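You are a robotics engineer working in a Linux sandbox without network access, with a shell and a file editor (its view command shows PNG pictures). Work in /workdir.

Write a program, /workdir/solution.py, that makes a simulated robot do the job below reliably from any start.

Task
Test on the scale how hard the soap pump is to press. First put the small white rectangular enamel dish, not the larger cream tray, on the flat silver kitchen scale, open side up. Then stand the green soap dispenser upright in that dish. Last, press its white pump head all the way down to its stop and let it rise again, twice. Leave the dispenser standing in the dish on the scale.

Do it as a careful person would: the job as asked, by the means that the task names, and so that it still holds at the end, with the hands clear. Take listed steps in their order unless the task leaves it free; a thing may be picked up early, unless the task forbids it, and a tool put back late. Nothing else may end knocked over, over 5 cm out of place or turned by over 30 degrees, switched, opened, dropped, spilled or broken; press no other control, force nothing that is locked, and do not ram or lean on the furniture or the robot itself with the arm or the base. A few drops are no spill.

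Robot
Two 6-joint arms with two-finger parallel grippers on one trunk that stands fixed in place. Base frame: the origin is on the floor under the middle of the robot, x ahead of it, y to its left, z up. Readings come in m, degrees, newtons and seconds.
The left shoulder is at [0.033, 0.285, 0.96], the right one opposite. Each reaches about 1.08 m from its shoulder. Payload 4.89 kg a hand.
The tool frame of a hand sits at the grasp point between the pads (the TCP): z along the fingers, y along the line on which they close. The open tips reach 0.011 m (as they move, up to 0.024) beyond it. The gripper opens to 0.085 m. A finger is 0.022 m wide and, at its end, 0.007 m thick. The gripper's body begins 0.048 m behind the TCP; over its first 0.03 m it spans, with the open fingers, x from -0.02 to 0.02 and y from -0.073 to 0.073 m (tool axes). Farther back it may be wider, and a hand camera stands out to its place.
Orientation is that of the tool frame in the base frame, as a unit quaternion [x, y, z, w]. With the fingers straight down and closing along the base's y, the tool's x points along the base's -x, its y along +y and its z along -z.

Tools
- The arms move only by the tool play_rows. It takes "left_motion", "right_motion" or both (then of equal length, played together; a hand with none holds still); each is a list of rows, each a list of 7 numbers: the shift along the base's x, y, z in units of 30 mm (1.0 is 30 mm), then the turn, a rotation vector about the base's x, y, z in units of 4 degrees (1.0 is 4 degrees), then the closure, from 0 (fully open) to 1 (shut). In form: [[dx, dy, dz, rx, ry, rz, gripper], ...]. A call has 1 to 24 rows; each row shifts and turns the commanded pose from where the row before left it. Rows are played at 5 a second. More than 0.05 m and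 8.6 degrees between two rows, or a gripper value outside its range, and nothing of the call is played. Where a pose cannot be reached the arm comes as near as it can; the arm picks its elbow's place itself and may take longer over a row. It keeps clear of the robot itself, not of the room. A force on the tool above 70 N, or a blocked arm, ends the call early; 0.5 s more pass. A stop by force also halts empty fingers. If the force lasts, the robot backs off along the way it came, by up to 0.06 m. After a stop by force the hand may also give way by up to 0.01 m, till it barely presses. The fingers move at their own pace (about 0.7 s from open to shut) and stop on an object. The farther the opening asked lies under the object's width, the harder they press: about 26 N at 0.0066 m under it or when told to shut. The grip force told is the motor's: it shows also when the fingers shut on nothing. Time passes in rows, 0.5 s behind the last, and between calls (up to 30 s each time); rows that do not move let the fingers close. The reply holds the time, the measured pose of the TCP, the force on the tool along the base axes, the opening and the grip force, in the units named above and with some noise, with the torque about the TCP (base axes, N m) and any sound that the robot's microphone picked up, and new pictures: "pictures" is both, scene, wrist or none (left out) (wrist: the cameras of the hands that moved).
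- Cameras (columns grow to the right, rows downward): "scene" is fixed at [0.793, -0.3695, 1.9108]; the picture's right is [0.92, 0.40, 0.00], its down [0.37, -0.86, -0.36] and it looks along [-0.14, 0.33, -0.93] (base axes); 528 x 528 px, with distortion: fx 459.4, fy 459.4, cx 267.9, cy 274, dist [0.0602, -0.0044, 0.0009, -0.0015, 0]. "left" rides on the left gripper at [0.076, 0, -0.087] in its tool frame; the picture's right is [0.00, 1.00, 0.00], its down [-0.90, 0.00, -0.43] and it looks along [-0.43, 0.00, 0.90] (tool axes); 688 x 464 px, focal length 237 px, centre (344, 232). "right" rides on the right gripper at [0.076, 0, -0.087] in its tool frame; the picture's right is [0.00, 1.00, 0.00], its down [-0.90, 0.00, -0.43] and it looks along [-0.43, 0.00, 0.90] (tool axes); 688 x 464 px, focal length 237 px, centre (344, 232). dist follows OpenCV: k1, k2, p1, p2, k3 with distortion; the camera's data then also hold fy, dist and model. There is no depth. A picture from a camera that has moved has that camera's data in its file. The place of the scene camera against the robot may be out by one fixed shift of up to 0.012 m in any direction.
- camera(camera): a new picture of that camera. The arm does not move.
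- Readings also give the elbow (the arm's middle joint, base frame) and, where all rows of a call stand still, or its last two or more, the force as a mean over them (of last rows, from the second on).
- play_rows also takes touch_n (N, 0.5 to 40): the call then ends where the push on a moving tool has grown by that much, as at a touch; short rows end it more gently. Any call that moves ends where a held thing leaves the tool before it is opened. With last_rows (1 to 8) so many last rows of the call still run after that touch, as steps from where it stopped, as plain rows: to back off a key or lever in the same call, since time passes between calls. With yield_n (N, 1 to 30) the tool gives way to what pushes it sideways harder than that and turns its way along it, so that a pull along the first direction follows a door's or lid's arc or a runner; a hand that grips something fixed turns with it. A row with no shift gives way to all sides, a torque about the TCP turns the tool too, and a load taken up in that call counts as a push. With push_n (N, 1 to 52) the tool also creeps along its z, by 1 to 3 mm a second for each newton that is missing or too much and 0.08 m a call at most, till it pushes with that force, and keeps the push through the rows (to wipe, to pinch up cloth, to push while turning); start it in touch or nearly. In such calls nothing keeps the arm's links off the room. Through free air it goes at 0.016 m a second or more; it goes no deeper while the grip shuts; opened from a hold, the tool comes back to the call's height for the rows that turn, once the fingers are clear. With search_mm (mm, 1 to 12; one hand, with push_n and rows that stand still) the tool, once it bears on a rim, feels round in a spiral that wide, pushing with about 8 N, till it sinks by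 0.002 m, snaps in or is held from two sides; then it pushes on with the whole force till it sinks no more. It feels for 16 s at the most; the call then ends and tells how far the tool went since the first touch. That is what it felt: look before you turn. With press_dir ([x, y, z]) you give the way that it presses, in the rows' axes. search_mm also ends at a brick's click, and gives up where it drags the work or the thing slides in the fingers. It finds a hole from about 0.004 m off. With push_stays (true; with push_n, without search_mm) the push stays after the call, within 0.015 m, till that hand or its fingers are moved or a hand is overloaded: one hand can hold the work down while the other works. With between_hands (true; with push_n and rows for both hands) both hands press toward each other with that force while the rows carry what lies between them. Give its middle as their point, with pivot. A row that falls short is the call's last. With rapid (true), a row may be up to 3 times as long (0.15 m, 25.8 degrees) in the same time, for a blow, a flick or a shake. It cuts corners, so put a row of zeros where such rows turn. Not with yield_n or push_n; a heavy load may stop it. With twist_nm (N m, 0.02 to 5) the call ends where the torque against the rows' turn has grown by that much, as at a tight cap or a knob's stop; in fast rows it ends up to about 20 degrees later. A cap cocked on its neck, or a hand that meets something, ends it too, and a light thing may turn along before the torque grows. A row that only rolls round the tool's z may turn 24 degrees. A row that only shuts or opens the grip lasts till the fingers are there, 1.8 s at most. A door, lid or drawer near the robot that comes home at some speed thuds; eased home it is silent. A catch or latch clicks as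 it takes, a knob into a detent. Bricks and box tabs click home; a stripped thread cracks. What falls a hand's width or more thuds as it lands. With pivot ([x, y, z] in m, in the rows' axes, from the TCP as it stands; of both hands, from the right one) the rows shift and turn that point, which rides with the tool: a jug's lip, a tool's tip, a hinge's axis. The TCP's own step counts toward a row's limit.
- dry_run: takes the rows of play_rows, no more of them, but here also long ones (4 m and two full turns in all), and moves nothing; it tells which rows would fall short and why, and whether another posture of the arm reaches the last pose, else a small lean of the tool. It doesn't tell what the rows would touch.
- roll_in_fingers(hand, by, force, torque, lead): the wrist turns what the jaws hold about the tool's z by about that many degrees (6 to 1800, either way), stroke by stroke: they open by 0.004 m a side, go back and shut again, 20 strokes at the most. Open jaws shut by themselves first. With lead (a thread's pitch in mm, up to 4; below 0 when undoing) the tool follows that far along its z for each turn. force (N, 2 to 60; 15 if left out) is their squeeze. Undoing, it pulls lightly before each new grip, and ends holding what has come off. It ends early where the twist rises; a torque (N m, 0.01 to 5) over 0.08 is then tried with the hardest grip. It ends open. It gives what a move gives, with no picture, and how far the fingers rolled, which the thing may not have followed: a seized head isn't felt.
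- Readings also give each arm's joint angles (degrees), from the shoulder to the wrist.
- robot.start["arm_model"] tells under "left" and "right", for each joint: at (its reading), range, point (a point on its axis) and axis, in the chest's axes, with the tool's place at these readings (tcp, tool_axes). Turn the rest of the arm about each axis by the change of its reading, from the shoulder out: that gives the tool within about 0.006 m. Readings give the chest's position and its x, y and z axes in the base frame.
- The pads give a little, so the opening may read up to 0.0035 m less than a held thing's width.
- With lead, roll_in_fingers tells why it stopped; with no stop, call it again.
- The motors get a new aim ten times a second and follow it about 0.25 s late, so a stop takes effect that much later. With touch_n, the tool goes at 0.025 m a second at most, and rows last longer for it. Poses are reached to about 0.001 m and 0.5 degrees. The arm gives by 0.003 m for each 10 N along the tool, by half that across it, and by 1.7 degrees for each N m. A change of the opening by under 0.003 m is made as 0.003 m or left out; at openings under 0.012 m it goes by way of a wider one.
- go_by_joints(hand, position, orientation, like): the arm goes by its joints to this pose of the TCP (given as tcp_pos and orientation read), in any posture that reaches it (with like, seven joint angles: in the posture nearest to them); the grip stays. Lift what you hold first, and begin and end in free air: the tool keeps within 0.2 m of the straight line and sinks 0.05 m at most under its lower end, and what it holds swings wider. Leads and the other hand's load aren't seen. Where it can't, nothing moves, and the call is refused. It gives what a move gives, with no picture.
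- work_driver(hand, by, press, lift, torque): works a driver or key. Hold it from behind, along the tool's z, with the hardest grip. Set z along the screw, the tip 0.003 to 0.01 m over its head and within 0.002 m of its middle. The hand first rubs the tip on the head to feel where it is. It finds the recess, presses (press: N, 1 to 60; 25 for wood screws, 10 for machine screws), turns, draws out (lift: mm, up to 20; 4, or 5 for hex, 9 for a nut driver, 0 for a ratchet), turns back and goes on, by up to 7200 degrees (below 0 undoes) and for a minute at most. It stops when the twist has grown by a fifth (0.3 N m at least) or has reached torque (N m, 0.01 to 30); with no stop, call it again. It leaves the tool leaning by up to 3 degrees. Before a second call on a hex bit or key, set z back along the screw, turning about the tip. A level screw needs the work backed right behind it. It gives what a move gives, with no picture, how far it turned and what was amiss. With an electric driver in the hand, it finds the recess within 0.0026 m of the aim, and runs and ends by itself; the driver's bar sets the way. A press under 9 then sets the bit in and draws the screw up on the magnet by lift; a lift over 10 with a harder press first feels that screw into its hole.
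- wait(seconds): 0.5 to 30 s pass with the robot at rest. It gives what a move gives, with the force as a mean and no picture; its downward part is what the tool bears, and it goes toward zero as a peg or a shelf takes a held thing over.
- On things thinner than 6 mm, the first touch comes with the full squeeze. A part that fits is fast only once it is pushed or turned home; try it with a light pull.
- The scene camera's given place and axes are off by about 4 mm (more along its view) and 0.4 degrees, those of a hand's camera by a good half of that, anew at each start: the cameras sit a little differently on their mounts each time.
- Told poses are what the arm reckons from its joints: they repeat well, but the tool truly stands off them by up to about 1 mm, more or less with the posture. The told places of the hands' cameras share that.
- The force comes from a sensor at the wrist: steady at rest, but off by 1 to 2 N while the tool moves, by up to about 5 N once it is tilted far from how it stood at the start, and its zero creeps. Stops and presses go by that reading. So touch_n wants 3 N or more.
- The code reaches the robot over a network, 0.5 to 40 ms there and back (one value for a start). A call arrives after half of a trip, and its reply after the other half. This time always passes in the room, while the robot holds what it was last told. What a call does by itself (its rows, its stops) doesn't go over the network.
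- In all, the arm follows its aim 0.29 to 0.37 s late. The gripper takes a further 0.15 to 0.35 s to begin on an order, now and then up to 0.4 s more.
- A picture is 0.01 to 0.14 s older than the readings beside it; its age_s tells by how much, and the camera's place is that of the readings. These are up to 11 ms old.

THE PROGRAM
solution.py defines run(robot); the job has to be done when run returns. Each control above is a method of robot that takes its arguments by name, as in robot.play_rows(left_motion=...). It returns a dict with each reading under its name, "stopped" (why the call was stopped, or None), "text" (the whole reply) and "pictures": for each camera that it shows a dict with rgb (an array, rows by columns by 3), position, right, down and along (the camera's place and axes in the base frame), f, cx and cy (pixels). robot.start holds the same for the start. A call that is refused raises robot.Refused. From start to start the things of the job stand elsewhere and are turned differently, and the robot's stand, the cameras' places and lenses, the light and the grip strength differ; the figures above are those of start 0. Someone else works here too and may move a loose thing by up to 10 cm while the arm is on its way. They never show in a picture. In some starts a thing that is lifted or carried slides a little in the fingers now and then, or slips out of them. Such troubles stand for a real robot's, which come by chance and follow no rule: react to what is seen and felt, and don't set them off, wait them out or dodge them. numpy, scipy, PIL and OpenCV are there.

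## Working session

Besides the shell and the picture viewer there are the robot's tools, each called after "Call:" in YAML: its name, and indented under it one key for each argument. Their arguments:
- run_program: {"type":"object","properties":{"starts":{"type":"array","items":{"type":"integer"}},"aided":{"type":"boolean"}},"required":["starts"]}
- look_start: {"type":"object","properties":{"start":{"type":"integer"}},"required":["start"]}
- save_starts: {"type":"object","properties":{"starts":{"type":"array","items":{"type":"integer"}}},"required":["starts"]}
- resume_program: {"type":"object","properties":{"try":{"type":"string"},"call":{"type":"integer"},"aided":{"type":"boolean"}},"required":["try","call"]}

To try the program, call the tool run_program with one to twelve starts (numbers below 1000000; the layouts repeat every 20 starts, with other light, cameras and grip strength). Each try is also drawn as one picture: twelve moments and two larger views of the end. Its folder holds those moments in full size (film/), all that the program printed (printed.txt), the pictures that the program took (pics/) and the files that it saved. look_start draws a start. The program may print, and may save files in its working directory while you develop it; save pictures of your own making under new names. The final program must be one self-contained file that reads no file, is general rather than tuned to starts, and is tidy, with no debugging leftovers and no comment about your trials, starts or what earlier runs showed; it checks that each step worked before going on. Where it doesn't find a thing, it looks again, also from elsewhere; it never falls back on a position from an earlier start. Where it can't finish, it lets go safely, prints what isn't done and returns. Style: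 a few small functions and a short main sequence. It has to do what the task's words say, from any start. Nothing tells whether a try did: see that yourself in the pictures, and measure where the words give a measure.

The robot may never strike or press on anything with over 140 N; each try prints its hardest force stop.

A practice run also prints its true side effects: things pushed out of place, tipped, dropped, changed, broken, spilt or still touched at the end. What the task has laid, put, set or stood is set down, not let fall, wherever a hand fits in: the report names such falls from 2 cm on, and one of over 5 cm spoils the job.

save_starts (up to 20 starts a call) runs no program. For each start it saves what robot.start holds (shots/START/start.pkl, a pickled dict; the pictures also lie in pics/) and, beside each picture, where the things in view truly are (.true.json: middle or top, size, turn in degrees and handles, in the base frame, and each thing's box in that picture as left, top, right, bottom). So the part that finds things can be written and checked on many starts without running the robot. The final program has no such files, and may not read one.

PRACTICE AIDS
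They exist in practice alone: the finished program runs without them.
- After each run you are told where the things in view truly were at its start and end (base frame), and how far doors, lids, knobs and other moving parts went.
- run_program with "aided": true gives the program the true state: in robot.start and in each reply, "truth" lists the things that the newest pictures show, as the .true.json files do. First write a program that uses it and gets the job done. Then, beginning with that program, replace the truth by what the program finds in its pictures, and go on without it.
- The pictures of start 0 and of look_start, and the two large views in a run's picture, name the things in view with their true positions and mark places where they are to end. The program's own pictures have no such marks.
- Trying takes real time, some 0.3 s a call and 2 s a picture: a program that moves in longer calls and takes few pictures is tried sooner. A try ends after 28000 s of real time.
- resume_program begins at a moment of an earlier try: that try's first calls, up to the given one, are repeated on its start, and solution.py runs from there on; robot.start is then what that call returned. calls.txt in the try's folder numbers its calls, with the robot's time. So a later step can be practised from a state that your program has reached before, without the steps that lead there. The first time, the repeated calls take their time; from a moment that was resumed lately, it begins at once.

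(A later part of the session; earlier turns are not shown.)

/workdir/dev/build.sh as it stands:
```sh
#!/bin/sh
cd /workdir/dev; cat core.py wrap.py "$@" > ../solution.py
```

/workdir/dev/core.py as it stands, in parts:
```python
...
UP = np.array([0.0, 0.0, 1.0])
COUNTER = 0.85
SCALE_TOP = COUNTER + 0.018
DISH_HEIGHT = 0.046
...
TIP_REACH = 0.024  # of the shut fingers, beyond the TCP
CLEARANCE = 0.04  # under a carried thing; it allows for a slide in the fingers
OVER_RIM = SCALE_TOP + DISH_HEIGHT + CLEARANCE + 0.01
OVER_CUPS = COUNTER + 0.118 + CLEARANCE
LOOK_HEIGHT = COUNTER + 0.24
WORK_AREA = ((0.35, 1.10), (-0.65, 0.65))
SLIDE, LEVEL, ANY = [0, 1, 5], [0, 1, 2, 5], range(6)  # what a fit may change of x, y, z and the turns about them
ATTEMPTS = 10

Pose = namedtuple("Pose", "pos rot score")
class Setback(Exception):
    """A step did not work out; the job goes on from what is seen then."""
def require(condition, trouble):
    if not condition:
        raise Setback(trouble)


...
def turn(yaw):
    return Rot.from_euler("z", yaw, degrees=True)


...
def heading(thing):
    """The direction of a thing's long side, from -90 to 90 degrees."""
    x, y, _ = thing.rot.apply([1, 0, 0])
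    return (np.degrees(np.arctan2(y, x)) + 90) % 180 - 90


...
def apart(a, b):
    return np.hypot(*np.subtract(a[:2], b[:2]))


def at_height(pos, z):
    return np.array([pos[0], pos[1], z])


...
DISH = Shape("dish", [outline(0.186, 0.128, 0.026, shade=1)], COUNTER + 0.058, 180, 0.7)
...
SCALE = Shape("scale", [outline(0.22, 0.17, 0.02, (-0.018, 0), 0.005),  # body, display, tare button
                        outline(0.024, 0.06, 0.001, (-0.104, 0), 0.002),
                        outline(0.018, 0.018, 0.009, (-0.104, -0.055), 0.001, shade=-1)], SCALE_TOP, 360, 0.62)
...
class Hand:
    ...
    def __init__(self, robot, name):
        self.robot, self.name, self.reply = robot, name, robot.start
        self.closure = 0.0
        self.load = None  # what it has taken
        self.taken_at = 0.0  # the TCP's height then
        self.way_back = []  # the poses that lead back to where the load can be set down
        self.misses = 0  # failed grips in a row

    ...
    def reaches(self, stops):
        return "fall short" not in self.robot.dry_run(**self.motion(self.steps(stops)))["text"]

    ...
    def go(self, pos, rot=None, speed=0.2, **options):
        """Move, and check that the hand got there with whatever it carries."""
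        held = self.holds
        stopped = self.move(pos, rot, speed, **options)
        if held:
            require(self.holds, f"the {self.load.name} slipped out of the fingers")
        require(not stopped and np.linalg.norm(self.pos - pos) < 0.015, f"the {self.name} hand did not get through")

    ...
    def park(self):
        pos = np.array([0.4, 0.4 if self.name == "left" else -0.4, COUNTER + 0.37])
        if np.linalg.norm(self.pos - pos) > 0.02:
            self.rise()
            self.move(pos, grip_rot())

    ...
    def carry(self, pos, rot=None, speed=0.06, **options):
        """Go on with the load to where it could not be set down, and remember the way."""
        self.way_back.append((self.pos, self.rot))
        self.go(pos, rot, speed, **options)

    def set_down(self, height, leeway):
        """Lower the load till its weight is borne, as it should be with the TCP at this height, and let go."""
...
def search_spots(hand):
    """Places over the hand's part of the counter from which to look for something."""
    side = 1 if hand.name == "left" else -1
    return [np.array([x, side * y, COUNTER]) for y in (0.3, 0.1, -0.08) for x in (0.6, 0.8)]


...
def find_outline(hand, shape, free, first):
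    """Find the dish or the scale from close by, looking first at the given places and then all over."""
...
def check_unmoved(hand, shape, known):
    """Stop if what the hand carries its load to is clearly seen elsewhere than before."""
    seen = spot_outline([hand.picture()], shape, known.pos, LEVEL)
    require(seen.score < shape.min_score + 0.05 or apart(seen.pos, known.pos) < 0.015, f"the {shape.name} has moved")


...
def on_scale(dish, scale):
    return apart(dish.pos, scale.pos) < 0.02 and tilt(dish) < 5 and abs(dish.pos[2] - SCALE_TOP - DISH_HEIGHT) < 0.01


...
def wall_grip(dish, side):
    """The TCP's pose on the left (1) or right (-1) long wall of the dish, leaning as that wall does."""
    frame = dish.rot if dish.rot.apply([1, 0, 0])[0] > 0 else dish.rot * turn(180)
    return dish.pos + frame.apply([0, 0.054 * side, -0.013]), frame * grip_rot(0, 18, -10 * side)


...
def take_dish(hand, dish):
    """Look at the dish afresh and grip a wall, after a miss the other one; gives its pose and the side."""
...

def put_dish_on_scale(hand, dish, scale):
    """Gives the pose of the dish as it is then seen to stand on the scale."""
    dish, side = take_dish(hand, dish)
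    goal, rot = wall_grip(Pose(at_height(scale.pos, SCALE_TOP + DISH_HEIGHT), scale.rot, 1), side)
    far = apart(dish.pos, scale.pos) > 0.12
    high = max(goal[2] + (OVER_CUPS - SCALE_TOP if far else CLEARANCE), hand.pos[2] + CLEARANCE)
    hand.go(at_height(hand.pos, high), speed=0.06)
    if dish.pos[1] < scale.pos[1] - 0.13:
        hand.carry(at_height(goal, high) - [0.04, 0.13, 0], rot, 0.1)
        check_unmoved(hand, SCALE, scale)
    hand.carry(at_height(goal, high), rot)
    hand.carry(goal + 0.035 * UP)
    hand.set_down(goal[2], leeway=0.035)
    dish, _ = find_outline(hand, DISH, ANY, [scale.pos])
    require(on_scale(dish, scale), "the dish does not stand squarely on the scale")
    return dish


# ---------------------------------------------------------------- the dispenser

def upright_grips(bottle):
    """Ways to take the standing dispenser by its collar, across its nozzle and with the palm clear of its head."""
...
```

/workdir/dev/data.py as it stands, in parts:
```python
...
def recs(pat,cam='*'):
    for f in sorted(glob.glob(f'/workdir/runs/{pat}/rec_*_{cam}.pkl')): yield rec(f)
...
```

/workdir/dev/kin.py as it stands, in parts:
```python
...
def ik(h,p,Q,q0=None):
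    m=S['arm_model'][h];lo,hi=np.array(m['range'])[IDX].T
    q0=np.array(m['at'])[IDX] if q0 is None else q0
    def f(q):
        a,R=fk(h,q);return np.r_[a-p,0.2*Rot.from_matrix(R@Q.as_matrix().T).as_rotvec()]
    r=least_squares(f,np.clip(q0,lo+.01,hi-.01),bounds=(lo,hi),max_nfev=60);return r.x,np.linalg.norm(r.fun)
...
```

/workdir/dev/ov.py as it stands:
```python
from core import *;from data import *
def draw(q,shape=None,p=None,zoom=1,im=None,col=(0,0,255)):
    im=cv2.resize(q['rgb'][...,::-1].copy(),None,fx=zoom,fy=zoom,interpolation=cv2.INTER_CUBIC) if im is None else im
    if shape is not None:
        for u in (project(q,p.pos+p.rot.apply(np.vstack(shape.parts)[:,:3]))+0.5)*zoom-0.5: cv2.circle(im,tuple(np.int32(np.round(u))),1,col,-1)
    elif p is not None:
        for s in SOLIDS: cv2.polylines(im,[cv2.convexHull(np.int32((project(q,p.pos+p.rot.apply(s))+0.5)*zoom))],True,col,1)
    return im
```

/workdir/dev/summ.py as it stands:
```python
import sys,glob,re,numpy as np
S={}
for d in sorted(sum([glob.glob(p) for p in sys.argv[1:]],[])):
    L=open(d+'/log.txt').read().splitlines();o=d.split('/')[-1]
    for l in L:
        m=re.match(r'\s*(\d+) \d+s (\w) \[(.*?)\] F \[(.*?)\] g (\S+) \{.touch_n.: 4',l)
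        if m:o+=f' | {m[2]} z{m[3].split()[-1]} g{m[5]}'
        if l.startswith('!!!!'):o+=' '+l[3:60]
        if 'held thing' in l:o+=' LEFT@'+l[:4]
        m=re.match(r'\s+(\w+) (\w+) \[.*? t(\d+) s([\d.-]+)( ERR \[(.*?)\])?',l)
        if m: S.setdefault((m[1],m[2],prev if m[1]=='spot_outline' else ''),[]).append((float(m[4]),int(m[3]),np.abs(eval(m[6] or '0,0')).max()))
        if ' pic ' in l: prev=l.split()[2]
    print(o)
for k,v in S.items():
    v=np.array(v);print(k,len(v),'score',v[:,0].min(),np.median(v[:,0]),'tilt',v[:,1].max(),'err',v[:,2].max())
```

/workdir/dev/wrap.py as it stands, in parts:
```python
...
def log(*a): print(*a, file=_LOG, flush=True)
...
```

```bash
cd /workdir/dev; cat > t11.py <<'E'
from kin import *
from core import wall_grip,Pose,turn
def ok(p,Q):
    q,e=ik('right',p,Q); return e<0.001
for z in (0.914,0.95,0.98,1.06):
  for yaw in (0,20,40,60):
    row=[]
    for x in (0.65,0.7,0.75,0.8,0.85):
        lo,hi=-0.2,0.5
        for _ in range(7):
            m=(lo+hi)/2
            p,Q=wall_grip(Pose(np.array([x,m,0.914]),turn(yaw),1),1); p[2]=z
            if ok(p,Q): lo=m
            else: hi=m
        row.append(round(lo,3))
    print(z,yaw,row)
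E
python3 t11.py
```

```text
0.914 0 [0.232, 0.194, 0.155, 0.106, 0.046]
0.914 20 [0.281, 0.248, 0.21, 0.166, 0.112]
0.914 40 [0.33, 0.298, 0.259, 0.216, 0.166]
0.914 60 [0.374, 0.341, 0.303, 0.259, 0.21]
0.95 0 [0.221, 0.188, 0.145, 0.095, 0.035]
0.95 20 [0.276, 0.237, 0.199, 0.155, 0.101]
0.95 40 [0.32, 0.287, 0.248, 0.205, 0.155]
0.95 60 [0.363, 0.33, 0.292, 0.248, 0.199]
0.98 0 [0.21, 0.177, 0.134, 0.079, 0.019]
0.98 20 [0.265, 0.232, 0.188, 0.145, 0.084]
0.98 40 [0.314, 0.281, 0.243, 0.194, 0.145]
0.98 60 [0.358, 0.32, 0.281, 0.237, 0.188]
1.06 0 [0.177, 0.139, 0.095, 0.041, -0.025]
1.06 20 [0.232, 0.194, 0.155, 0.106, 0.046]
1.06 40 [0.281, 0.248, 0.205, 0.161, 0.101]
1.06 60 [0.325, 0.292, 0.248, 0.205, 0.145]
```

```bash
cd /workdir/dev; python3 - <<'E'
s=open('core.py').read()
s=s.replace('''CLEARANCE = 0.04  # under a carried thing; it allows for a slide in the fingers
OVER_RIM = SCALE_TOP + DISH_HEIGHT + CLEARANCE + 0.01
OVER_CUPS = COUNTER + 0.118 + CLEARANCE
''','''LIFT = 0.04  # of a thing carried over a bare top
SAG = 0.05  # how much lower a carried thing may come to hang by sliding in the fingers
OVER_RIM = SCALE_TOP + DISH_HEIGHT + SAG
OVER_CUPS = COUNTER + 0.13 + SAG
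''')
old=s[s.index('def put_dish_on_scale'):s.index('# ---------------------------------------------------------------- the dispenser\n\ndef upright')]
new='''def scale_grip(hand, scale, side, rise):
    """The TCP's pose with the dish on the scale, which is turned only as far as the arm's reach asks."""
    for twist in (0, 20, 40, 60):
        dish = Pose(at_height(scale.pos, SCALE_TOP + DISH_HEIGHT), turn(heading(scale) - hand.side * twist), 1)
        pos, rot = wall_grip(dish, side)
        if hand.reaches([(pos + (rise + 0.02) * UP, rot), (pos, rot)]):
            return pos, rot
    raise Setback("the scale is out of reach")


def put_dish_on_scale(hand, dish, scale):
    """Gives the pose of the dish as it is then seen to stand on the scale."""
    dish, side = take_dish(hand, dish)
    rise = OVER_CUPS - SCALE_TOP if apart(dish.pos, scale.pos) > 0.12 else SAG
    goal, rot = scale_grip(hand, scale, side, rise)
    above = at_height(goal, max(goal[2] + rise, hand.pos[2] + LIFT))
    hand.go(at_height(hand.pos, above[2]), speed=0.06)
    if dish.pos[1] < scale.pos[1] - 0.13:
        hand.carry(above - [0.04, 0.13, 0], rot, 0.1)
        check_unmoved(hand, SCALE, scale)
    hand.carry(above, rot)
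    hand.carry(goal + SAG * UP)
    hand.set_down(goal[2], leeway=SAG)
    dish, _ = find_outline(hand, DISH, ANY, [scale.pos])
    require(on_scale(dish, scale), "the dish does not stand squarely on the scale")
    return dish


'''
s=s.replace(old,new)
s=s.replace('CLEARANCE','LIFT')
s=s.replace('''        self.robot, self.name, self.reply = robot, name, robot.start
''','''        self.robot, self.name, self.reply = robot, name, robot.start
        self.side = 1 if name == "left" else -1
''')
s=s.replace('''0.4 if self.name == "left" else -0.4,''','''0.4 * self.side,''')
s=s.replace('''    side = 1 if hand.name == "left" else -1
    return [np.array([x, side * y, COUNTER])''','''    return [np.array([x, hand.side * y, COUNTER])''')
s=s.replace('ATTEMPTS = 10','ATTEMPTS = 8')
open('core.py','w').write(s)
E
grep -n "LIFT\|SAG" core.py; ./build.sh
```

```text
21:LIFT = 0.04  # of a thing carried over a bare top
22:SAG = 0.05  # how much lower a carried thing may come to hang by sliding in the fingers
23:OVER_RIM = SCALE_TOP + DISH_HEIGHT + SAG
24:OVER_CUPS = COUNTER + 0.13 + SAG
590:    rise = OVER_CUPS - SCALE_TOP if apart(dish.pos, scale.pos) > 0.12 else SAG
592:    above = at_height(goal, max(goal[2] + rise, hand.pos[2] + LIFT))
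598:    hand.carry(goal + SAG * UP)
599:    hand.set_down(goal[2], leeway=SAG)
612:        yield [(bottle.pos + (COLLAR + lift) * UP - back * rot.apply(UP), rot) for lift in (0, LIFT)]
628:            yield stops + [(stops[-1][0] + LIFT * UP, rot)]
686:        hand.go(at_height(near, COUNTER + LIFT) - rot.apply(foot), rot, 0.06)
```

Call:
run_program:
  starts: [7,27,23,24]
  aided: true

```text
start 7: the program ran to its end; ended at 1188 s after 377 calls; force stops 0; side effects: none; picture: runs/013_start7/film.png
truly, at the start (base frame, m): white enamel dish middle [0.82, -0.293, 0.883], turned -91.0 degrees; kitchen scale pan top [0.748, 0.13, 0.868], turned -90.0 degrees; soap dispenser middle [0.891, 0.337, 0.918], turned -72.0 degrees; soap dispenser pump middle [0.888, 0.346, 1.008], slid to -0.0 (shut 0.0, open 0.013); glass tumbler middle [0.646, -0.218, 0.901], turned -90.0 degrees; glass tumbler middle [0.653, -0.304, 0.901], turned -90.0 degrees; kitchen scale tare button middle [0.644, 0.075, 0.869], slid to -0.0 (shut 0.0, open 0.002)
truly, at the end (base frame, m): white enamel dish middle [0.75, 0.128, 0.891], turned -70.0 degrees; kitchen scale pan top [0.748, 0.13, 0.868], turned -90.0 degrees; soap dispenser middle [0.76, 0.106, 0.94], turned 15.0 degrees; soap dispenser pump middle [0.75, 0.103, 1.03], slid to -0.0 (shut 0.0, open 0.013); glass tumbler middle [0.653, -0.304, 0.901], turned -90.0 degrees; glass tumbler middle [0.646, -0.218, 0.901], turned -90.0 degrees
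truly, parts that move: soap dispenser pump slides from 0 (shut) to 13 (open) mm: -0 at the start, -0 to -0 on the way, -0 at the end; kitchen scale tare button slides from 0 (shut) to 2 (open) mm: -0 at the start, -0 to -0 on the way, -0 at the end; blue spray trigger turns from 0 (shut) to 20 (open) degrees: -0 at the start, -0 to -0 on the way, -0 at the end; tap spout turns from 0 (shut) to -55 (open) degrees: 0 at the start, 0 to 0 on the way, 0 at the end; tap lever turns from 0 (shut) to 50 (open) degrees: 0 at the start, 0 to 0 on the way, 0 at the end; water heat dial turns from 0 (shut) to 120 (open) degrees: 0 at the start, 0 to 0 on the way, 0 at the end; top linen unit drawer slides from 0 (shut) to 495 (open) mm: 0 at the start, 0 to 0 on the way, 0 at the end; rinse water key slides from 0 (shut) to 3 (open) mm: -0 at the start, -0 to -0 on the way, -0 at the end
Setback in standing the dispenser in the dish: the dish is not seen squarely on the scale.
Setback in putting the dish on the scale: the dish was not found.
Setback in putting the dish on the scale: the dish was not found.
Setback in putting the dish on the scale: the dish was not found.
Setback in putting the dish on the scale: the dish was not found.
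Setback in putting the dish on the scale: the dish was not found.
Setback in putting the dish on the scale: the dish was not found.
Setback in putting the dish on the scale: the dish was not found.
Not done: putting the dish on the scale, and all that follows it.

start 27: the program ran to its end; ended at 186 s after 97 calls; force stops 0; side effects: none; picture: runs/013_start27/film.png
truly, at the start (base frame, m): white enamel dish middle [0.82, -0.293, 0.883], turned -91.0 degrees; kitchen scale pan top [0.748, 0.13, 0.868], turned -90.0 degrees; soap dispenser middle [0.891, 0.337, 0.918], turned -72.0 degrees; soap dispenser pump middle [0.888, 0.346, 1.008], slid to -0.0 (shut 0.0, open 0.013); glass tumbler middle [0.646, -0.218, 0.901], turned -90.0 degrees; glass tumbler middle [0.652, -0.304, 0.901], turned -90.0 degrees; kitchen scale tare button middle [0.644, 0.075, 0.869], slid to -0.0 (shut 0.0, open 0.002); tall white cup middle [0.786, -0.115, 0.909], turned -90.0 degrees
truly, at the end (base frame, m): white enamel dish middle [0.75, 0.126, 0.891], turned -70.0 degrees; kitchen scale pan top [0.748, 0.13, 0.868], turned -90.0 degrees; soap dispenser middle [0.748, 0.126, 0.94], turned 18.0 degrees; soap dispenser pump middle [0.739, 0.123, 1.03], slid to -0.0 (shut 0.0, open 0.013); glass tumbler middle [0.652, -0.304, 0.901], turned -90.0 degrees; glass tumbler middle [0.646, -0.218, 0.901], turned -90.0 degrees
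truly, parts that move: soap dispenser pump slides from 0 (shut) to 13 (open) mm: -0 at the start, -0 to 13 on the way, -0 at the end; kitchen scale tare button slides from 0 (shut) to 2 (open) mm: -0 at the start, -0 to -0 on the way, -0 at the end; tap spout turns from 0 (shut) to -55 (open) degrees: 0 at the start, 0 to 0 on the way, 0 at the end; water heat dial turns from 0 (shut) to 120 (open) degrees: 0 at the start, 0 to 0 on the way, 0 at the end; blue spray trigger turns from 0 (shut) to 20 (open) degrees: -0 at the start, -0 to -0 on the way, -0 at the end; pure water key slides from 0 (shut) to 3 (open) mm: -0 at the start, -0 to -0 on the way, -0 at the end; warm water key slides from 0 (shut) to 3 (open) mm: -0 at the start, -0 to -0 on the way, -0 at the end; tap lever turns from 0 (shut) to 50 (open) degrees: 0 at the start, 0 to 0 on the way, 0 at the end
Done. The pump reached its stop at no more than 16 N.

start 23: the program ran to its end; ended at 188 s after 99 calls; force stops 0; side effects: none; picture: runs/013_start23/film.png
truly, at the start (base frame, m): white enamel dish middle [0.72, -0.293, 0.883], turned -91.0 degrees; kitchen scale pan top [0.648, 0.13, 0.868], turned -90.0 degrees; soap dispenser middle [0.688, 0.396, 0.918], turned -57.0 degrees; soap dispenser pump middle [0.683, 0.404, 1.008], slid to -0.0 (shut 0.0, open 0.013); glass tumbler middle [0.546, -0.218, 0.901], turned -90.0 degrees; glass tumbler middle [0.552, -0.304, 0.901], turned -90.0 degrees; tall white cup middle [0.686, -0.115, 0.909], turned -90.0 degrees; wire draining rack middle [0.673, -0.27, 0.853], turned -90.0 degrees; cream enamel tray middle [0.717, -0.268, 0.877], turned -89.0 degrees; tall white cup middle [0.786, -0.115, 0.909], turned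 -90.0 degrees; kitchen scale tare button middle [0.544, 0.075, 0.869], slid to -0.0 (shut 0.0, open 0.002); tap spout middle [0.81, -0.526, 1.194], turned to 0.0 degrees (shut 0.0, open -55.0); kitchen scale middle [0.63, 0.13, 0.859], turned -90.0 degrees
truly, at the end (base frame, m): white enamel dish middle [0.65, 0.129, 0.891], turned -90.0 degrees; kitchen scale pan top [0.648, 0.13, 0.868], turned -90.0 degrees; soap dispenser middle [0.646, 0.13, 0.94], turned -3.0 degrees; soap dispenser pump middle [0.636, 0.13, 1.03], slid to -0.0 (shut 0.0, open 0.013); glass tumbler middle [0.552, -0.304, 0.901], turned -90.0 degrees; glass tumbler middle [0.546, -0.218, 0.901], turned -90.0 degrees; tap spout middle [0.81, -0.526, 1.194], turned to 0.0 degrees (shut 0.0, open -55.0)
truly, parts that move: soap dispenser pump slides from 0 (shut) to 13 (open) mm: -0 at the start, -0 to 13 on the way, -0 at the end; kitchen scale tare button slides from 0 (shut) to 2 (open) mm: -0 at the start, -0 to -0 on the way, -0 at the end; tap spout turns from 0 (shut) to -55 (open) degrees: 0 at the start, 0 to 0 on the way, 0 at the end; water heat dial turns from 0 (shut) to 120 (open) degrees: 0 at the start, 0 to 0 on the way, 0 at the end; blue spray trigger turns from 0 (shut) to 20 (open) degrees: -0 at the start, -0 to -0 on the way, -0 at the end; pure water key slides from 0 (shut) to 3 (open) mm: -0 at the start, -0 to -0 on the way, -0 at the end; tap lever turns from 0 (shut) to 50 (open) degrees: 0 at the start, 0 to 0 on the way, 0 at the end; top linen unit drawer slides from 0 (shut) to 495 (open) mm: 0 at the start, 0 to 0 on the way, 0 at the end
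Done. The pump reached its stop at no more than 20 N.

start 24: the program ran to its end; ended at 353 s after 176 calls; force stops 0; side effects: none; picture: runs/013_start24/film.png
truly, at the start (base frame, m): white enamel dish middle [0.77, -0.343, 0.883], turned -91.0 degrees; kitchen scale pan top [0.698, 0.08, 0.868], turned -90.0 degrees; soap dispenser middle [0.794, 0.23, 0.918], turned -114.0 degrees; soap dispenser pump middle [0.798, 0.239, 1.008], slid to -0.0 (shut 0.0, open 0.013); kitchen scale tare button middle [0.594, 0.025, 0.869], slid to -0.0 (shut 0.0, open 0.002); kitchen scale middle [0.68, 0.08, 0.859], turned -90.0 degrees
truly, at the end (base frame, m): white enamel dish middle [0.697, 0.072, 0.891], turned -91.0 degrees; kitchen scale pan top [0.698, 0.08, 0.868], turned -90.0 degrees; soap dispenser middle [0.701, 0.068, 0.94], turned 180.0 degrees; soap dispenser pump middle [0.711, 0.068, 1.03], slid to -0.0 (shut 0.0, open 0.013); glass tumbler middle [0.603, -0.354, 0.901], turned -90.0 degrees; glass tumbler middle [0.596, -0.268, 0.901], turned -90.0 degrees
truly, parts that move: soap dispenser pump slides from 0 (shut) to 13 (open) mm: -0 at the start, -0 to 13 on the way, -0 at the end; kitchen scale tare button slides from 0 (shut) to 2 (open) mm: -0 at the start, -0 to -0 on the way, -0 at the end; tap spout turns from 0 (shut) to -55 (open) degrees: 0 at the start, 0 to 0 on the way, 0 at the end; blue spray trigger turns from 0 (shut) to 20 (open) degrees: -0 at the start, -0 to -0 on the way, -0 at the end; tap lever turns from 0 (shut) to 50 (open) degrees: 0 at the start, 0 to 0 on the way, 0 at the end; water heat dial turns from 0 (shut) to 120 (open) degrees: 0 at the start, 0 to 0 on the way, 0 at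 the end; top linen unit drawer slides from 0 (shut) to 495 (open) mm: 0 at the start, 0 to 0 on the way, 0 at the end; warm water key slides from 0 (shut) to 3 (open) mm: -0 at the start, -0 to -0 on the way, -0 at the end
Setback in standing the dispenser in the dish: the dish is not seen squarely on the scale.
Setback in standing the dispenser in the dish: the dish is not seen squarely on the scale.
Setback in standing the dispenser in the dish: the dispenser is not seen in the dish.
Setback in standing the dispenser in the dish: the dish is not seen squarely on the scale.
Done. The pump reached its stop at no more than 16 N.
```

```bash
cd /workdir; sed -n 48,100p runs/013_start7/log.txt | cut -c1-170; echo; grep -E "spot_|!!!!" runs/013_start24/log.txt | cut -c1-150;  python3 dev/summ.py 'runs/012_start1*' 'runs/012_start22' 'runs/013_start23' 'runs/013_start27'
```

```text
 40 pic right B [0.891, 0.337, 0.918] -72.0 0 D [0.75, 0.128, 0.891] -70.0 0
 41 78s r [706, 90, 1090] F [0.5, -0.4, 0.5] g 0.0853   
 42 pic right B [0.891, 0.337, 0.918] -72.0 0 D [0.75, 0.128, 0.891] -70.0 0
      spot_outline dish [751, 129, 912] h20 t1 s0.87 ERR [1, 1, -2] y0 tt0
 43 82s r [399, -400, 1220] F [-0.1, -0.2, 0.1] g 0.0853   
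 44 pic scene B [0.891, 0.337, 0.918] -72.0 0 D [0.75, 0.128, 0.891] -70.0 0
 45 86s l [800, 378, 1090] F [-0.6, 0.3, 1.3] g 0.0853   
 46 pic left B [0.891, 0.337, 0.918] -72.0 0 D [0.75, 0.128, 0.891] -70.0 0
 47 88s l [800, 298, 1090] F [-0.7, 0.3, 0.5] g 0.0853   
 48 pic left B [0.891, 0.337, 0.918] -72.0 0 D [0.75, 0.128, 0.891] -70.0 0
      spot_dispenser bottle [892, 339, 850] h-65 t0 s0.85 ERR [1, 2, 0] y7 tt0
 49 dry every row is in reach
 50 92s l [892, 339, 1070] F [-0.7, 0.5, -0.5] g 0.0853   
 51 94s l [892, 339, 1050] F [-0.5, 0.0, 0.3] g 0.0853   
 52 pic left B [0.891, 0.337, 0.918] -72.0 0 D [0.75, 0.128, 0.891] -70.0 0
      refit_dispenser bottle [893, 337, 850] h-71 t0 s0.84 ERR [2, 0, 0] y1 tt0
 53 96s l [892, 339, 1050] F [0.1, 0.9, 0.8] g 0.059   
 54 100s l [894, 337, 975] F [-0.2, 0.7, 0.6] g 0.059 {'touch_n': 6}  
 55 102s l [894, 337, 975] F [-0.1, 0.2, 0.8] g 0.0302   
 56 105s l [893, 336, 1014] F [-0.4, 0.3, -3.3] g 0.0302 {'touch_n': 15}  
 57 109s l [858, 287, 1013] F [-1.0, 0.3, -1.9] g 0.0313   
 58 pic left B [0.858, 0.281, 0.941] 11.0 7 D [0.75, 0.128, 0.891] -70.0 0
      spot_outline dish [750, 131, 914] h20 t0 s0.44 ERR [0, 3, 0] y-0 tt0
 59 112s l [858, 288, 1088] F [-0.7, 0.2, -3.0] g 0.0313   
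 60 116s l [751, 129, 1089] F [-0.8, 0.2, -2.2] g 0.0313   
 61 122s l [751, 129, 1049] F [-0.8, -1.0, -1.7] g 0.0313 {'touch_n': 3}  
 62 127s l [752, 129, 1014] F [-0.4, 0.1, -1.4] g 0.0313 {'touch_n': 3} stopped in row 22 (left hand): the force on the tool changed by as much as was asked; the  
 63 128s l [752, 129, 1014] F [-0.3, 0.2, 0.9] g 0.0313   
 64 130s l [751, 129, 1013] F [-0.3, -0.7, 0.3] g 0.0598   
 65 133s l [751, 129, 1073] F [-0.3, -0.2, -0.2] g 0.0598   
 66 134s l [751, 129, 1090] F [-0.9, 0.3, -0.4] g 0.0598   
 67 136s l [706, 89, 1090] F [0.2, 1.0, 0.7] g 0.0853   
 68 pic left B [0.76, 0.106, 0.94] 15.0 0 D [0.75, 0.128, 0.891] -70.0 0
 69 138s l [706, 169, 1090] F [0.0, -0.2, 1.0] g 0.0853   
 70 pic left B [0.76, 0.106, 0.94] 15.0 0 D [0.75, 0.128, 0.891] -70.0 0
      spot_outline dish [749, 130, 913] h20 t0 s0.69 ERR [-1, 2, -1] y0 tt0
!!!! the dish is not seen squarely on the scale
 71 142s l [400, 400, 1220] F [0.6, -0.1, 0.4] g 0.0853   
 72 pic scene B [0.76, 0.106, 0.94] 15.0 0 D [0.75, 0.128, 0.891] -70.0 0
      spot_outline dish [756, -269, 908] h-89 t0 s0.47 ERR [6, -397, -6] y71 tt0
 73 146s r [711, -309, 1090] F [0.4, -0.7, 0.6] g 0.0853   
 74 pic right B [0.76, 0.106, 0.94] 15.0 0 D [0.75, 0.128, 0.891] -70.0 0
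 75 148s r [712, -229, 1090] F [-0.2, -1.2, 1.2] g 0.0853   
 76 pic right B [0.76, 0.106, 0.94] 15.0 0 D [0.75, 0.128, 0.891] -70.0 0
      spot_outline dish [811, -299, 908] h4 t8 s0.53 ERR [64, -425, -6] y-16 tt0
      spot_askew dish [782, -293, 941] h1 t1 s0.58 ERR [33, -421, 27] y-19 tt0
 77 160s r [706, 89, 1090] F [0.2, -0.9, 1.2] g 0.0853   
 78 pic right B [0.76, 0.106, 0.94] 15.0 0 D [0.75, 0.128, 0.891] -70.0 0
 79 162s r [706, 170, 1090] F [0.5, -1.3, 1.5] g 0.0853   
 80 pic right B [0.76, 0.106, 0.94] 15.0 0 D [0.75, 0.128, 0.891] -70.0 0
      spot_outline dish [752, 128, 911] h20 t1 s0.66 ERR [2, 1, -3] y0 tt0
      spot_askew dish [817, 96, 991] h83 t8 s0.45 ERR [70, -34, 77] y63 tt0
 81 175s r [555, -260, 1090] F [0.5, -1.3, 0.6] g 0.0853   

      spot_outline dish [757, -345, 908] h-1 t0 s0.96 ERR [-13, -2, 2] y0 tt0
      spot_outline dish [773, -348, 901] h-1 t1 s0.95 ERR [3, -4, -5] y0 tt0
      spot_outline scale [687, 74, 868] h-1 t0 s0.78 ERR [-11, -6, 0] y-1 ttNone
      spot_outline scale [702, 74, 862] h0 t0 s0.85 ERR [4, -6, -6] y0 ttNone
      spot_outline dish [774, -347, 905] h-1 t4 s0.81 ERR [5, -4, -1] y0 tt0
      spot_outline tray [770, -323, 893] h1 t0 s0.73
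      spot_outline scale [702, 74, 863] h0 t0 s0.85 ERR [4, -6, -5] y0 ttNone
      spot_outline dish [699, 68, 909] h-0 t1 s0.94 ERR [3, -4, -5] y1 tt0
      spot_dispenser bottle [794, 230, 850] h64 t0 s0.85 ERR [0, 0, 0] y-2 tt0
      spot_outline dish [684, 227, 910] h-0 t0 s0.37 ERR [-12, 154, -4] y1 tt0
      spot_outline dish [870, -24, 898] h2 t5 s0.36 ERR [176, -95, -16] y3 tt0
!!!! the dish is not seen squarely on the scale
      spot_outline dish [685, 70, 908] h-1 t0 s0.91 ERR [-11, -2, -6] y0 tt0
      spot_outline dish [699, 68, 909] h-0 t1 s0.73 ERR [3, -4, -5] y1 tt0
      spot_askew dish [782, 12, 966] h85 t16 s0.49 ERR [92, -61, 53] y86 tt0
      spot_dispenser bottle [699, 49, 871] h3 t0 s0.88 ERR [-1, 1, 0] y1 tt0
      spot_outline dish [889, -23, 898] h2 t4 s0.36 ERR [194, -95, -15] y3 tt0
!!!! the dish is not seen squarely on the scale
      spot_outline dish [685, 70, 908] h-1 t0 s0.90 ERR [-11, -2, -6] y0 tt0
      spot_outline dish [699, 68, 908] h-0 t1 s0.71 ERR [3, -4, -6] y1 tt0
      spot_askew dish [766, 20, 981] h87 t10 s0.48 ERR [74, -53, 67] y88 tt0
      spot_dispenser bottle [699, 48, 871] h3 t0 s0.88 ERR [-1, 0, 0] y1 tt0
      spot_outline dish [696, 73, 910] h-1 t1 s0.79 ERR [0, 1, -4] y0 tt0
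      spot_dispenser bottle [700, 48, 871] h2 t0 s0.87 ERR [0, 0, 0] y-0 tt0
!!!! the dispenser is not seen in the dish
      spot_outline dish [685, 70, 908] h-1 t0 s0.91 ERR [-11, -2, -6] y0 tt0
      spot_outline dish [699, 68, 909] h-0 t1 s0.72 ERR [3, -4, -5] y1 tt0
      spot_askew dish [781, 13, 967] h85 t16 s0.49 ERR [92, -61, 54] y86 tt0
      spot_dispenser bottle [699, 48, 871] h3 t0 s0.87 ERR [-1, 0, 0] y1 tt0
      spot_outline dish [875, -24, 895] h3 t6 s0.39 ERR [181, -96, -18] y4 tt0
!!!! the dish is not seen squarely on the scale
      spot_outline dish [685, 70, 908] h-1 t0 s0.91 ERR [-11, -2, -6] y0 tt0
      spot_outline dish [699, 68, 908] h-0 t1 s0.73 ERR [3, -4, -6] y1 tt0
      spot_askew dish [785, 11, 963] h85 t17 s0.47 ERR [96, -63, 50] y86 tt0
      spot_dispenser bottle [700, 48, 871] h3 t0 s0.87 ERR [0, 0, 0] y1 tt0
      spot_outline dish [696, 72, 911] h-1 t0 s0.75 ERR [0, 0, -3] y-0 tt0
      spot_outline dish [696, 73, 910] h-1 t1 s0.83 ERR [0, 1, -4] y0 tt0
      spot_dispenser bottle [700, 69, 871] h0 t0 s0.89 ERR [-1, 0, 0] y0 tt0
      spot_outline dish [697, 73, 910] h-1 t1 s0.83 ERR [-1, 1, -4] y0 tt0
      spot_dispenser bottle [700, 69, 871] h-0 t0 s0.90 ERR [-1, 1, 0] y-0 tt0
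012_start1
012_start17
012_start22
013_start23
013_start27
('spot_outline', 'dish', 'scene') 5 score 0.87 0.92 tilt 0.0 err 18.0
('spot_outline', 'dish', 'right') 15 score 0.85 0.93 tilt 1.0 err 4.0
('spot_outline', 'scale', 'scene') 5 score 0.6 0.75 tilt 0.0 err 11.0
('spot_outline', 'scale', 'right') 10 score 0.79 0.84 tilt 0.0 err 4.0
('spot_outline', 'tray', 'right') 5 score 0.76 0.77 tilt 0.0 err 0.0
('fit_outline', 'dish', '') 5 score 0.7 0.73 tilt 1.0 err 3.0
('spot_dispenser', 'bottle', '') 15 score 0.86 0.89 tilt 0.0 err 3.0
('refit_dispenser', 'bottle', '') 15 score 0.76 0.81 tilt 0.0 err 6.0
('spot_outline', 'dish', 'left') 15 score 0.44 0.8 tilt 1.0 err 7.0
```

```bash
cd /workdir/dev; grep -n " pic " ../runs/013_start24/log.txt | sed -n 14,26p | cut -c1-110; cat > t12.py <<'E'
from ov import *
import re
ims=[]
for f in ['013_start7/rec_068_left','013_start7/rec_070_left','013_start7/rec_078_right','013_start7/rec_080_right']:
    ims.append(draw(rec('../runs/'+f+'.pkl')))
L=open('../runs/013_start24/log.txt').read().splitlines()
i=[k for k,l in enumerate(L) if '!!!!' in l][0]
ps=[l.split()[0] for l in L[:i] if ' pic ' in l][-2:]
for p in ps: ims.append(draw(rec(f'../runs/013_start24/rec_{int(p):03d}_left.pkl')))
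cv2.imwrite('a.png',np.vstack([np.hstack(ims[i:i+2]) for i in (0,2,4)]))
E
python3 t12.py
```

```text
49: 41 pic right B [0.794, 0.23, 0.918] -114.0 0 D [0.696, 0.073, 0.891] -91.0 0
52: 43 pic scene B [0.794, 0.23, 0.918] -114.0 0 D [0.696, 0.073, 0.891] -91.0 0
54: 45 pic left B [0.794, 0.23, 0.918] -114.0 0 D [0.696, 0.073, 0.891] -91.0 0
56: 47 pic left B [0.794, 0.23, 0.918] -114.0 0 D [0.696, 0.073, 0.891] -91.0 0
61: 51 pic left B [0.794, 0.23, 0.918] -114.0 0 D [0.696, 0.073, 0.891] -91.0 0
67: 56 pic left B [0.8, 0.227, 0.942] -112.0 7 D [0.696, 0.073, 0.891] -91.0 0
78: 66 pic left B [0.7, 0.048, 0.94] -178.0 0 D [0.696, 0.072, 0.891] -91.0 0
80: 68 pic left B [0.7, 0.048, 0.94] -178.0 0 D [0.696, 0.072, 0.891] -91.0 0
84: 70 pic scene B [0.7, 0.048, 0.94] -178.0 0 D [0.696, 0.072, 0.891] -91.0 0
87: 72 pic right B [0.7, 0.048, 0.94] -178.0 0 D [0.696, 0.072, 0.891] -91.0 0
89: 74 pic right B [0.7, 0.048, 0.94] -178.0 0 D [0.696, 0.072, 0.891] -91.0 0
93: 76 pic scene B [0.7, 0.048, 0.94] -178.0 0 D [0.696, 0.072, 0.891] -91.0 0
95: 78 pic left B [0.7, 0.048, 0.94] -178.0 0 D [0.696, 0.072, 0.891] -91.0 0
```

View /workdir/dev/a.png

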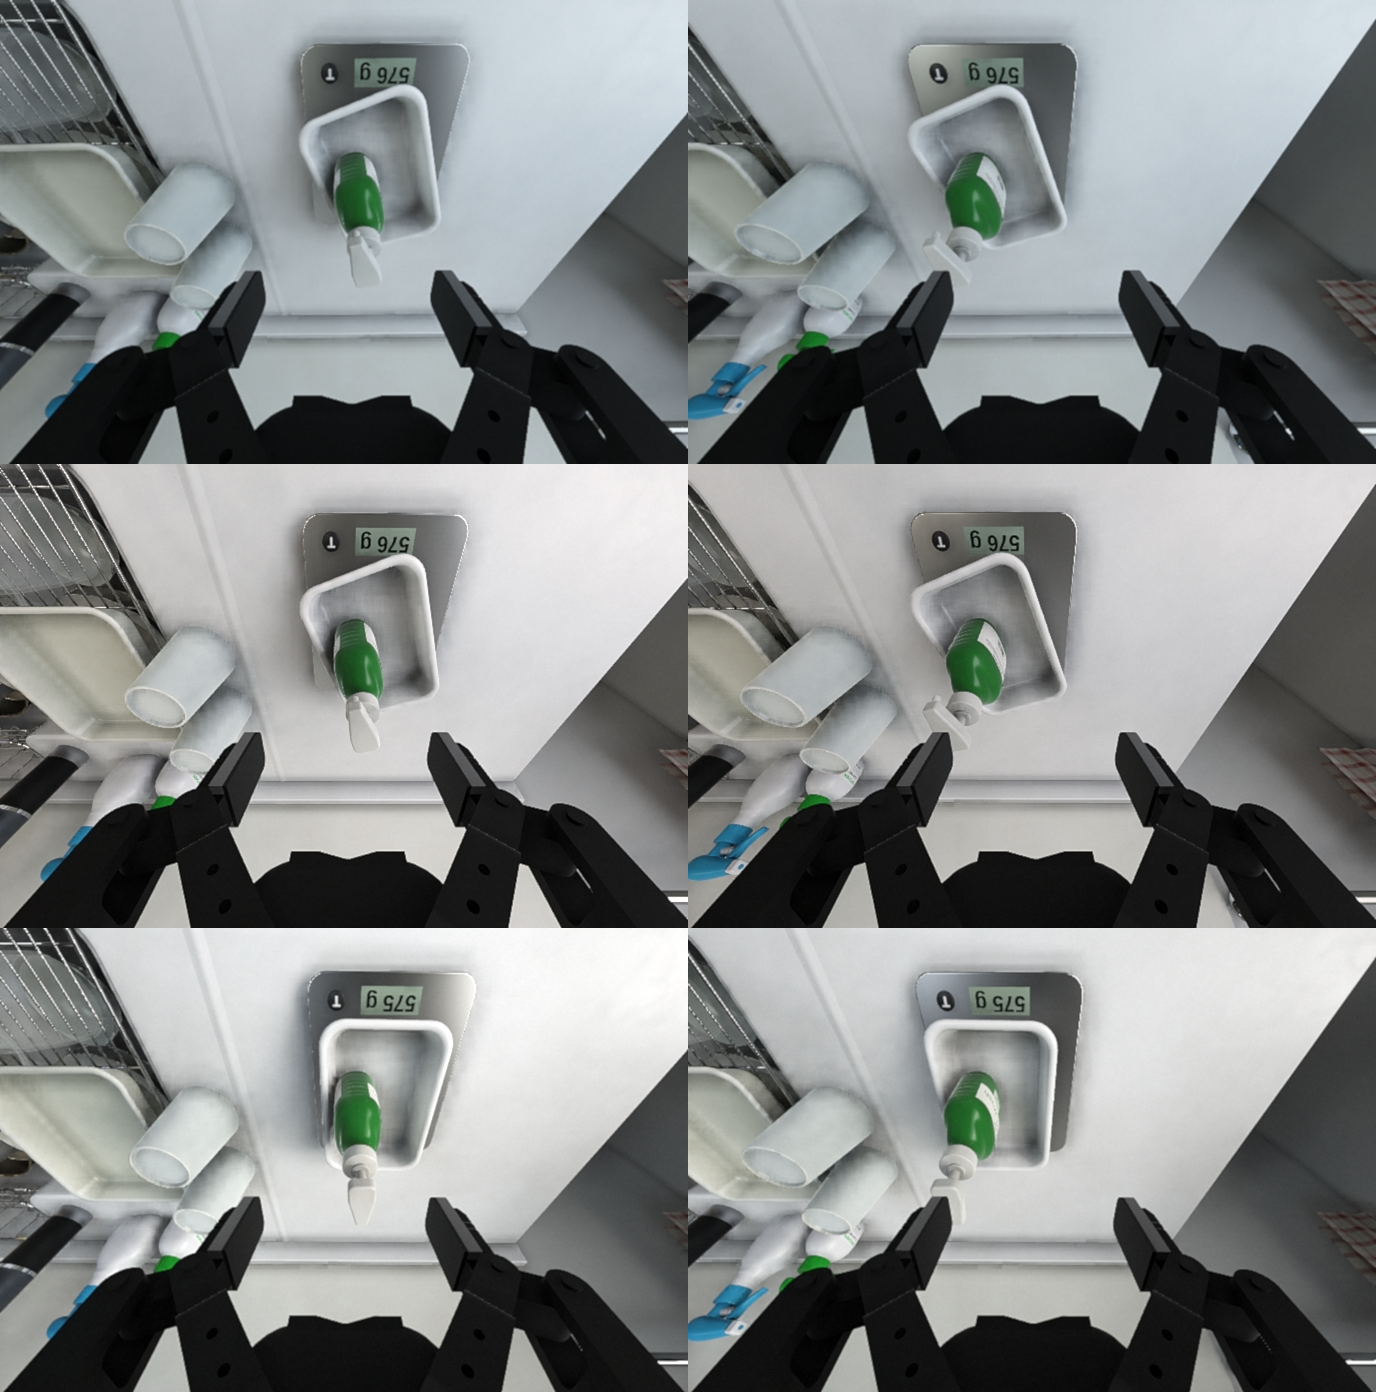

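```bash
cd /workdir/dev; cat > t13.py <<'E'
from ov import *
ims=[]
for q in list(recs('012_*','left'))+list(recs('013_*','left')):
    if 0.015<q['reply']['left_finger_gap']<0.04:
        t=q['truth'].get('soap dispenser',{})
        print(q['file'][-32:],q['reply']['left_finger_gap'],q['reply']['left_tcp_pos'],t.get('centre'),t.get('tilt'),t.get('yaw'),q['reply']['left_torque'])
        ims.append(draw(q)[:,130:560])
ims+= [ims[0]*0]*(-len(ims)%4)
cv2.imwrite('a.png',np.vstack([np.hstack(ims[i:i+4]) for i in range(0,len(ims),4)]))
E
python3 t13.py
```

```text
Traceback (most recent call last):
  File "/workdir/dev/t13.py", line 4, in <module>
    if 0.015<q['reply']['left_finger_gap']<0.04:
             ~~~~~~~~~~^^^^^^^^^^^^^^^^^^^
KeyError: 'left_finger_gap'
```

View /workdir/dev/a.png

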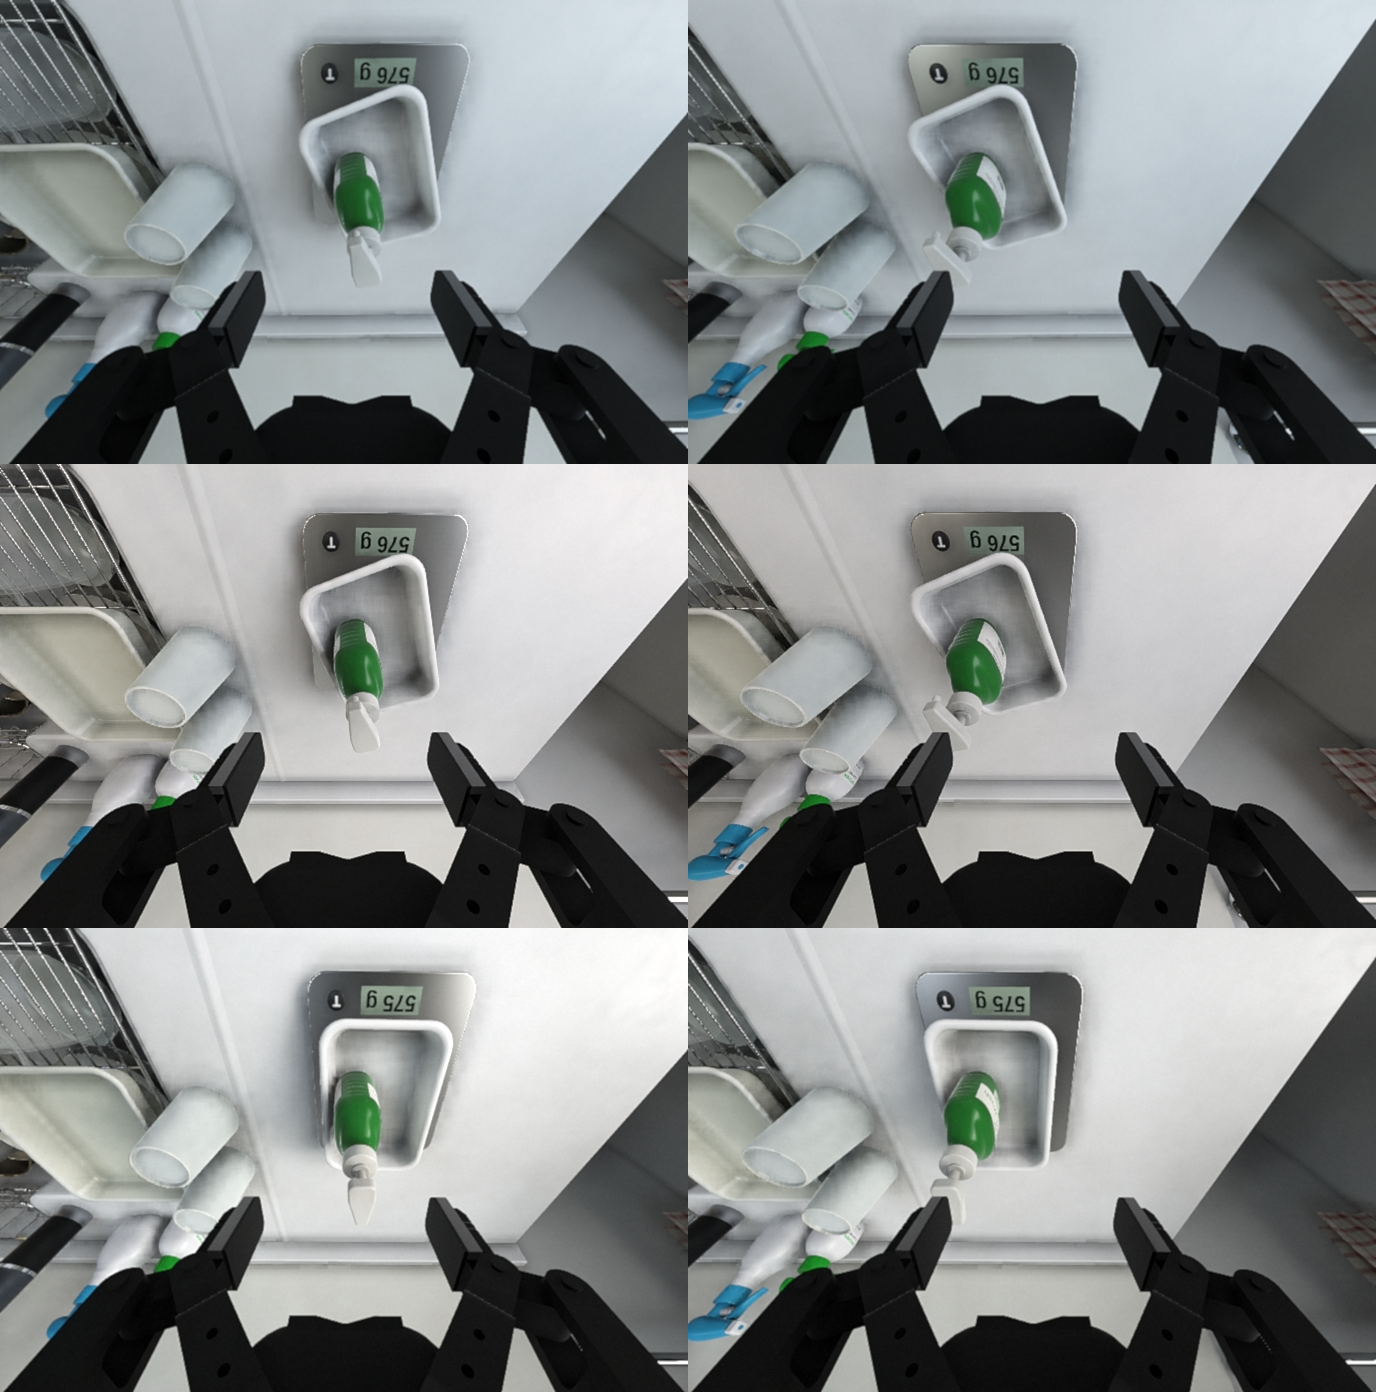

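```bash
cd /workdir/dev; cat > held.py <<'E'
from ov import *
import re
def held(pats,hand='left',lo=0.015,hi=0.04,touch=None):
  for pat in pats:
    for d in sorted(glob.glob(f'/workdir/runs/{pat}')):
        g=1;shut=False
        for l in open(d+'/log.txt'):
            m=re.match(r'\s*(\d+) \d+s (\w) \[(.*?)\] F \[(.*?)\] g (\S+)',l)
            if m and m[2]==hand[0]: g=float(m[5]);p=np.array(eval(m[3]))/1000
            m=re.match(r'\s*(\d+) pic '+hand,l)
            if m and lo<g<hi:
                q=rec(f'{d}/rec_{int(m[1]):03d}_{hand}.pkl');q['gap']=g;q['tcp']=p;yield q
if __name__=='__main__':
    ims=[]
    for q in held(['012_*','013_*']):
        t=q['truth'].get('soap dispenser',{})
        print(q['file'][-32:],q['gap'],q['tcp'],t.get('centre'),t.get('tilt'),t.get('yaw'))
        ims.append(draw(q)[:,170:520])
    ims+= [ims[0]*0]*(-len(ims)%4)
    cv2.imwrite('a.png',np.vstack([np.hstack(ims[i:i+4]) for i in range(0,len(ims),4)]))
E
python3 held.py
```

```text
runs/012_start1/rec_055_left.pkl 0.0304 [0.759 0.279 1.013] [0.761, 0.278, 0.957] 0 136.0
uns/012_start17/rec_054_left.pkl 0.0305 [0.761 0.202 1.014] [0.759, 0.201, 0.958] 0 25.0
uns/012_start22/rec_055_left.pkl 0.0303 [0.636 0.305 1.015] [0.635, 0.305, 0.956] 0 8.0
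uns/013_start23/rec_058_left.pkl 0.0304 [0.68  0.318 1.015] [0.676, 0.318, 0.959] 0 -4.0
uns/013_start24/rec_056_left.pkl 0.0317 [0.794 0.229 1.014] [0.8, 0.227, 0.942] 7 -112.0
uns/013_start24/rec_137_left.pkl 0.0304 [0.7   0.048 1.035] [0.701, 0.048, 0.98] 1 -178.0
uns/013_start27/rec_058_left.pkl 0.0305 [0.857 0.282 1.014] [0.855, 0.282, 0.958] 1 17.0
runs/013_start7/rec_058_left.pkl 0.0313 [0.858 0.287 1.013] [0.858, 0.281, 0.941] 7 11.0
```

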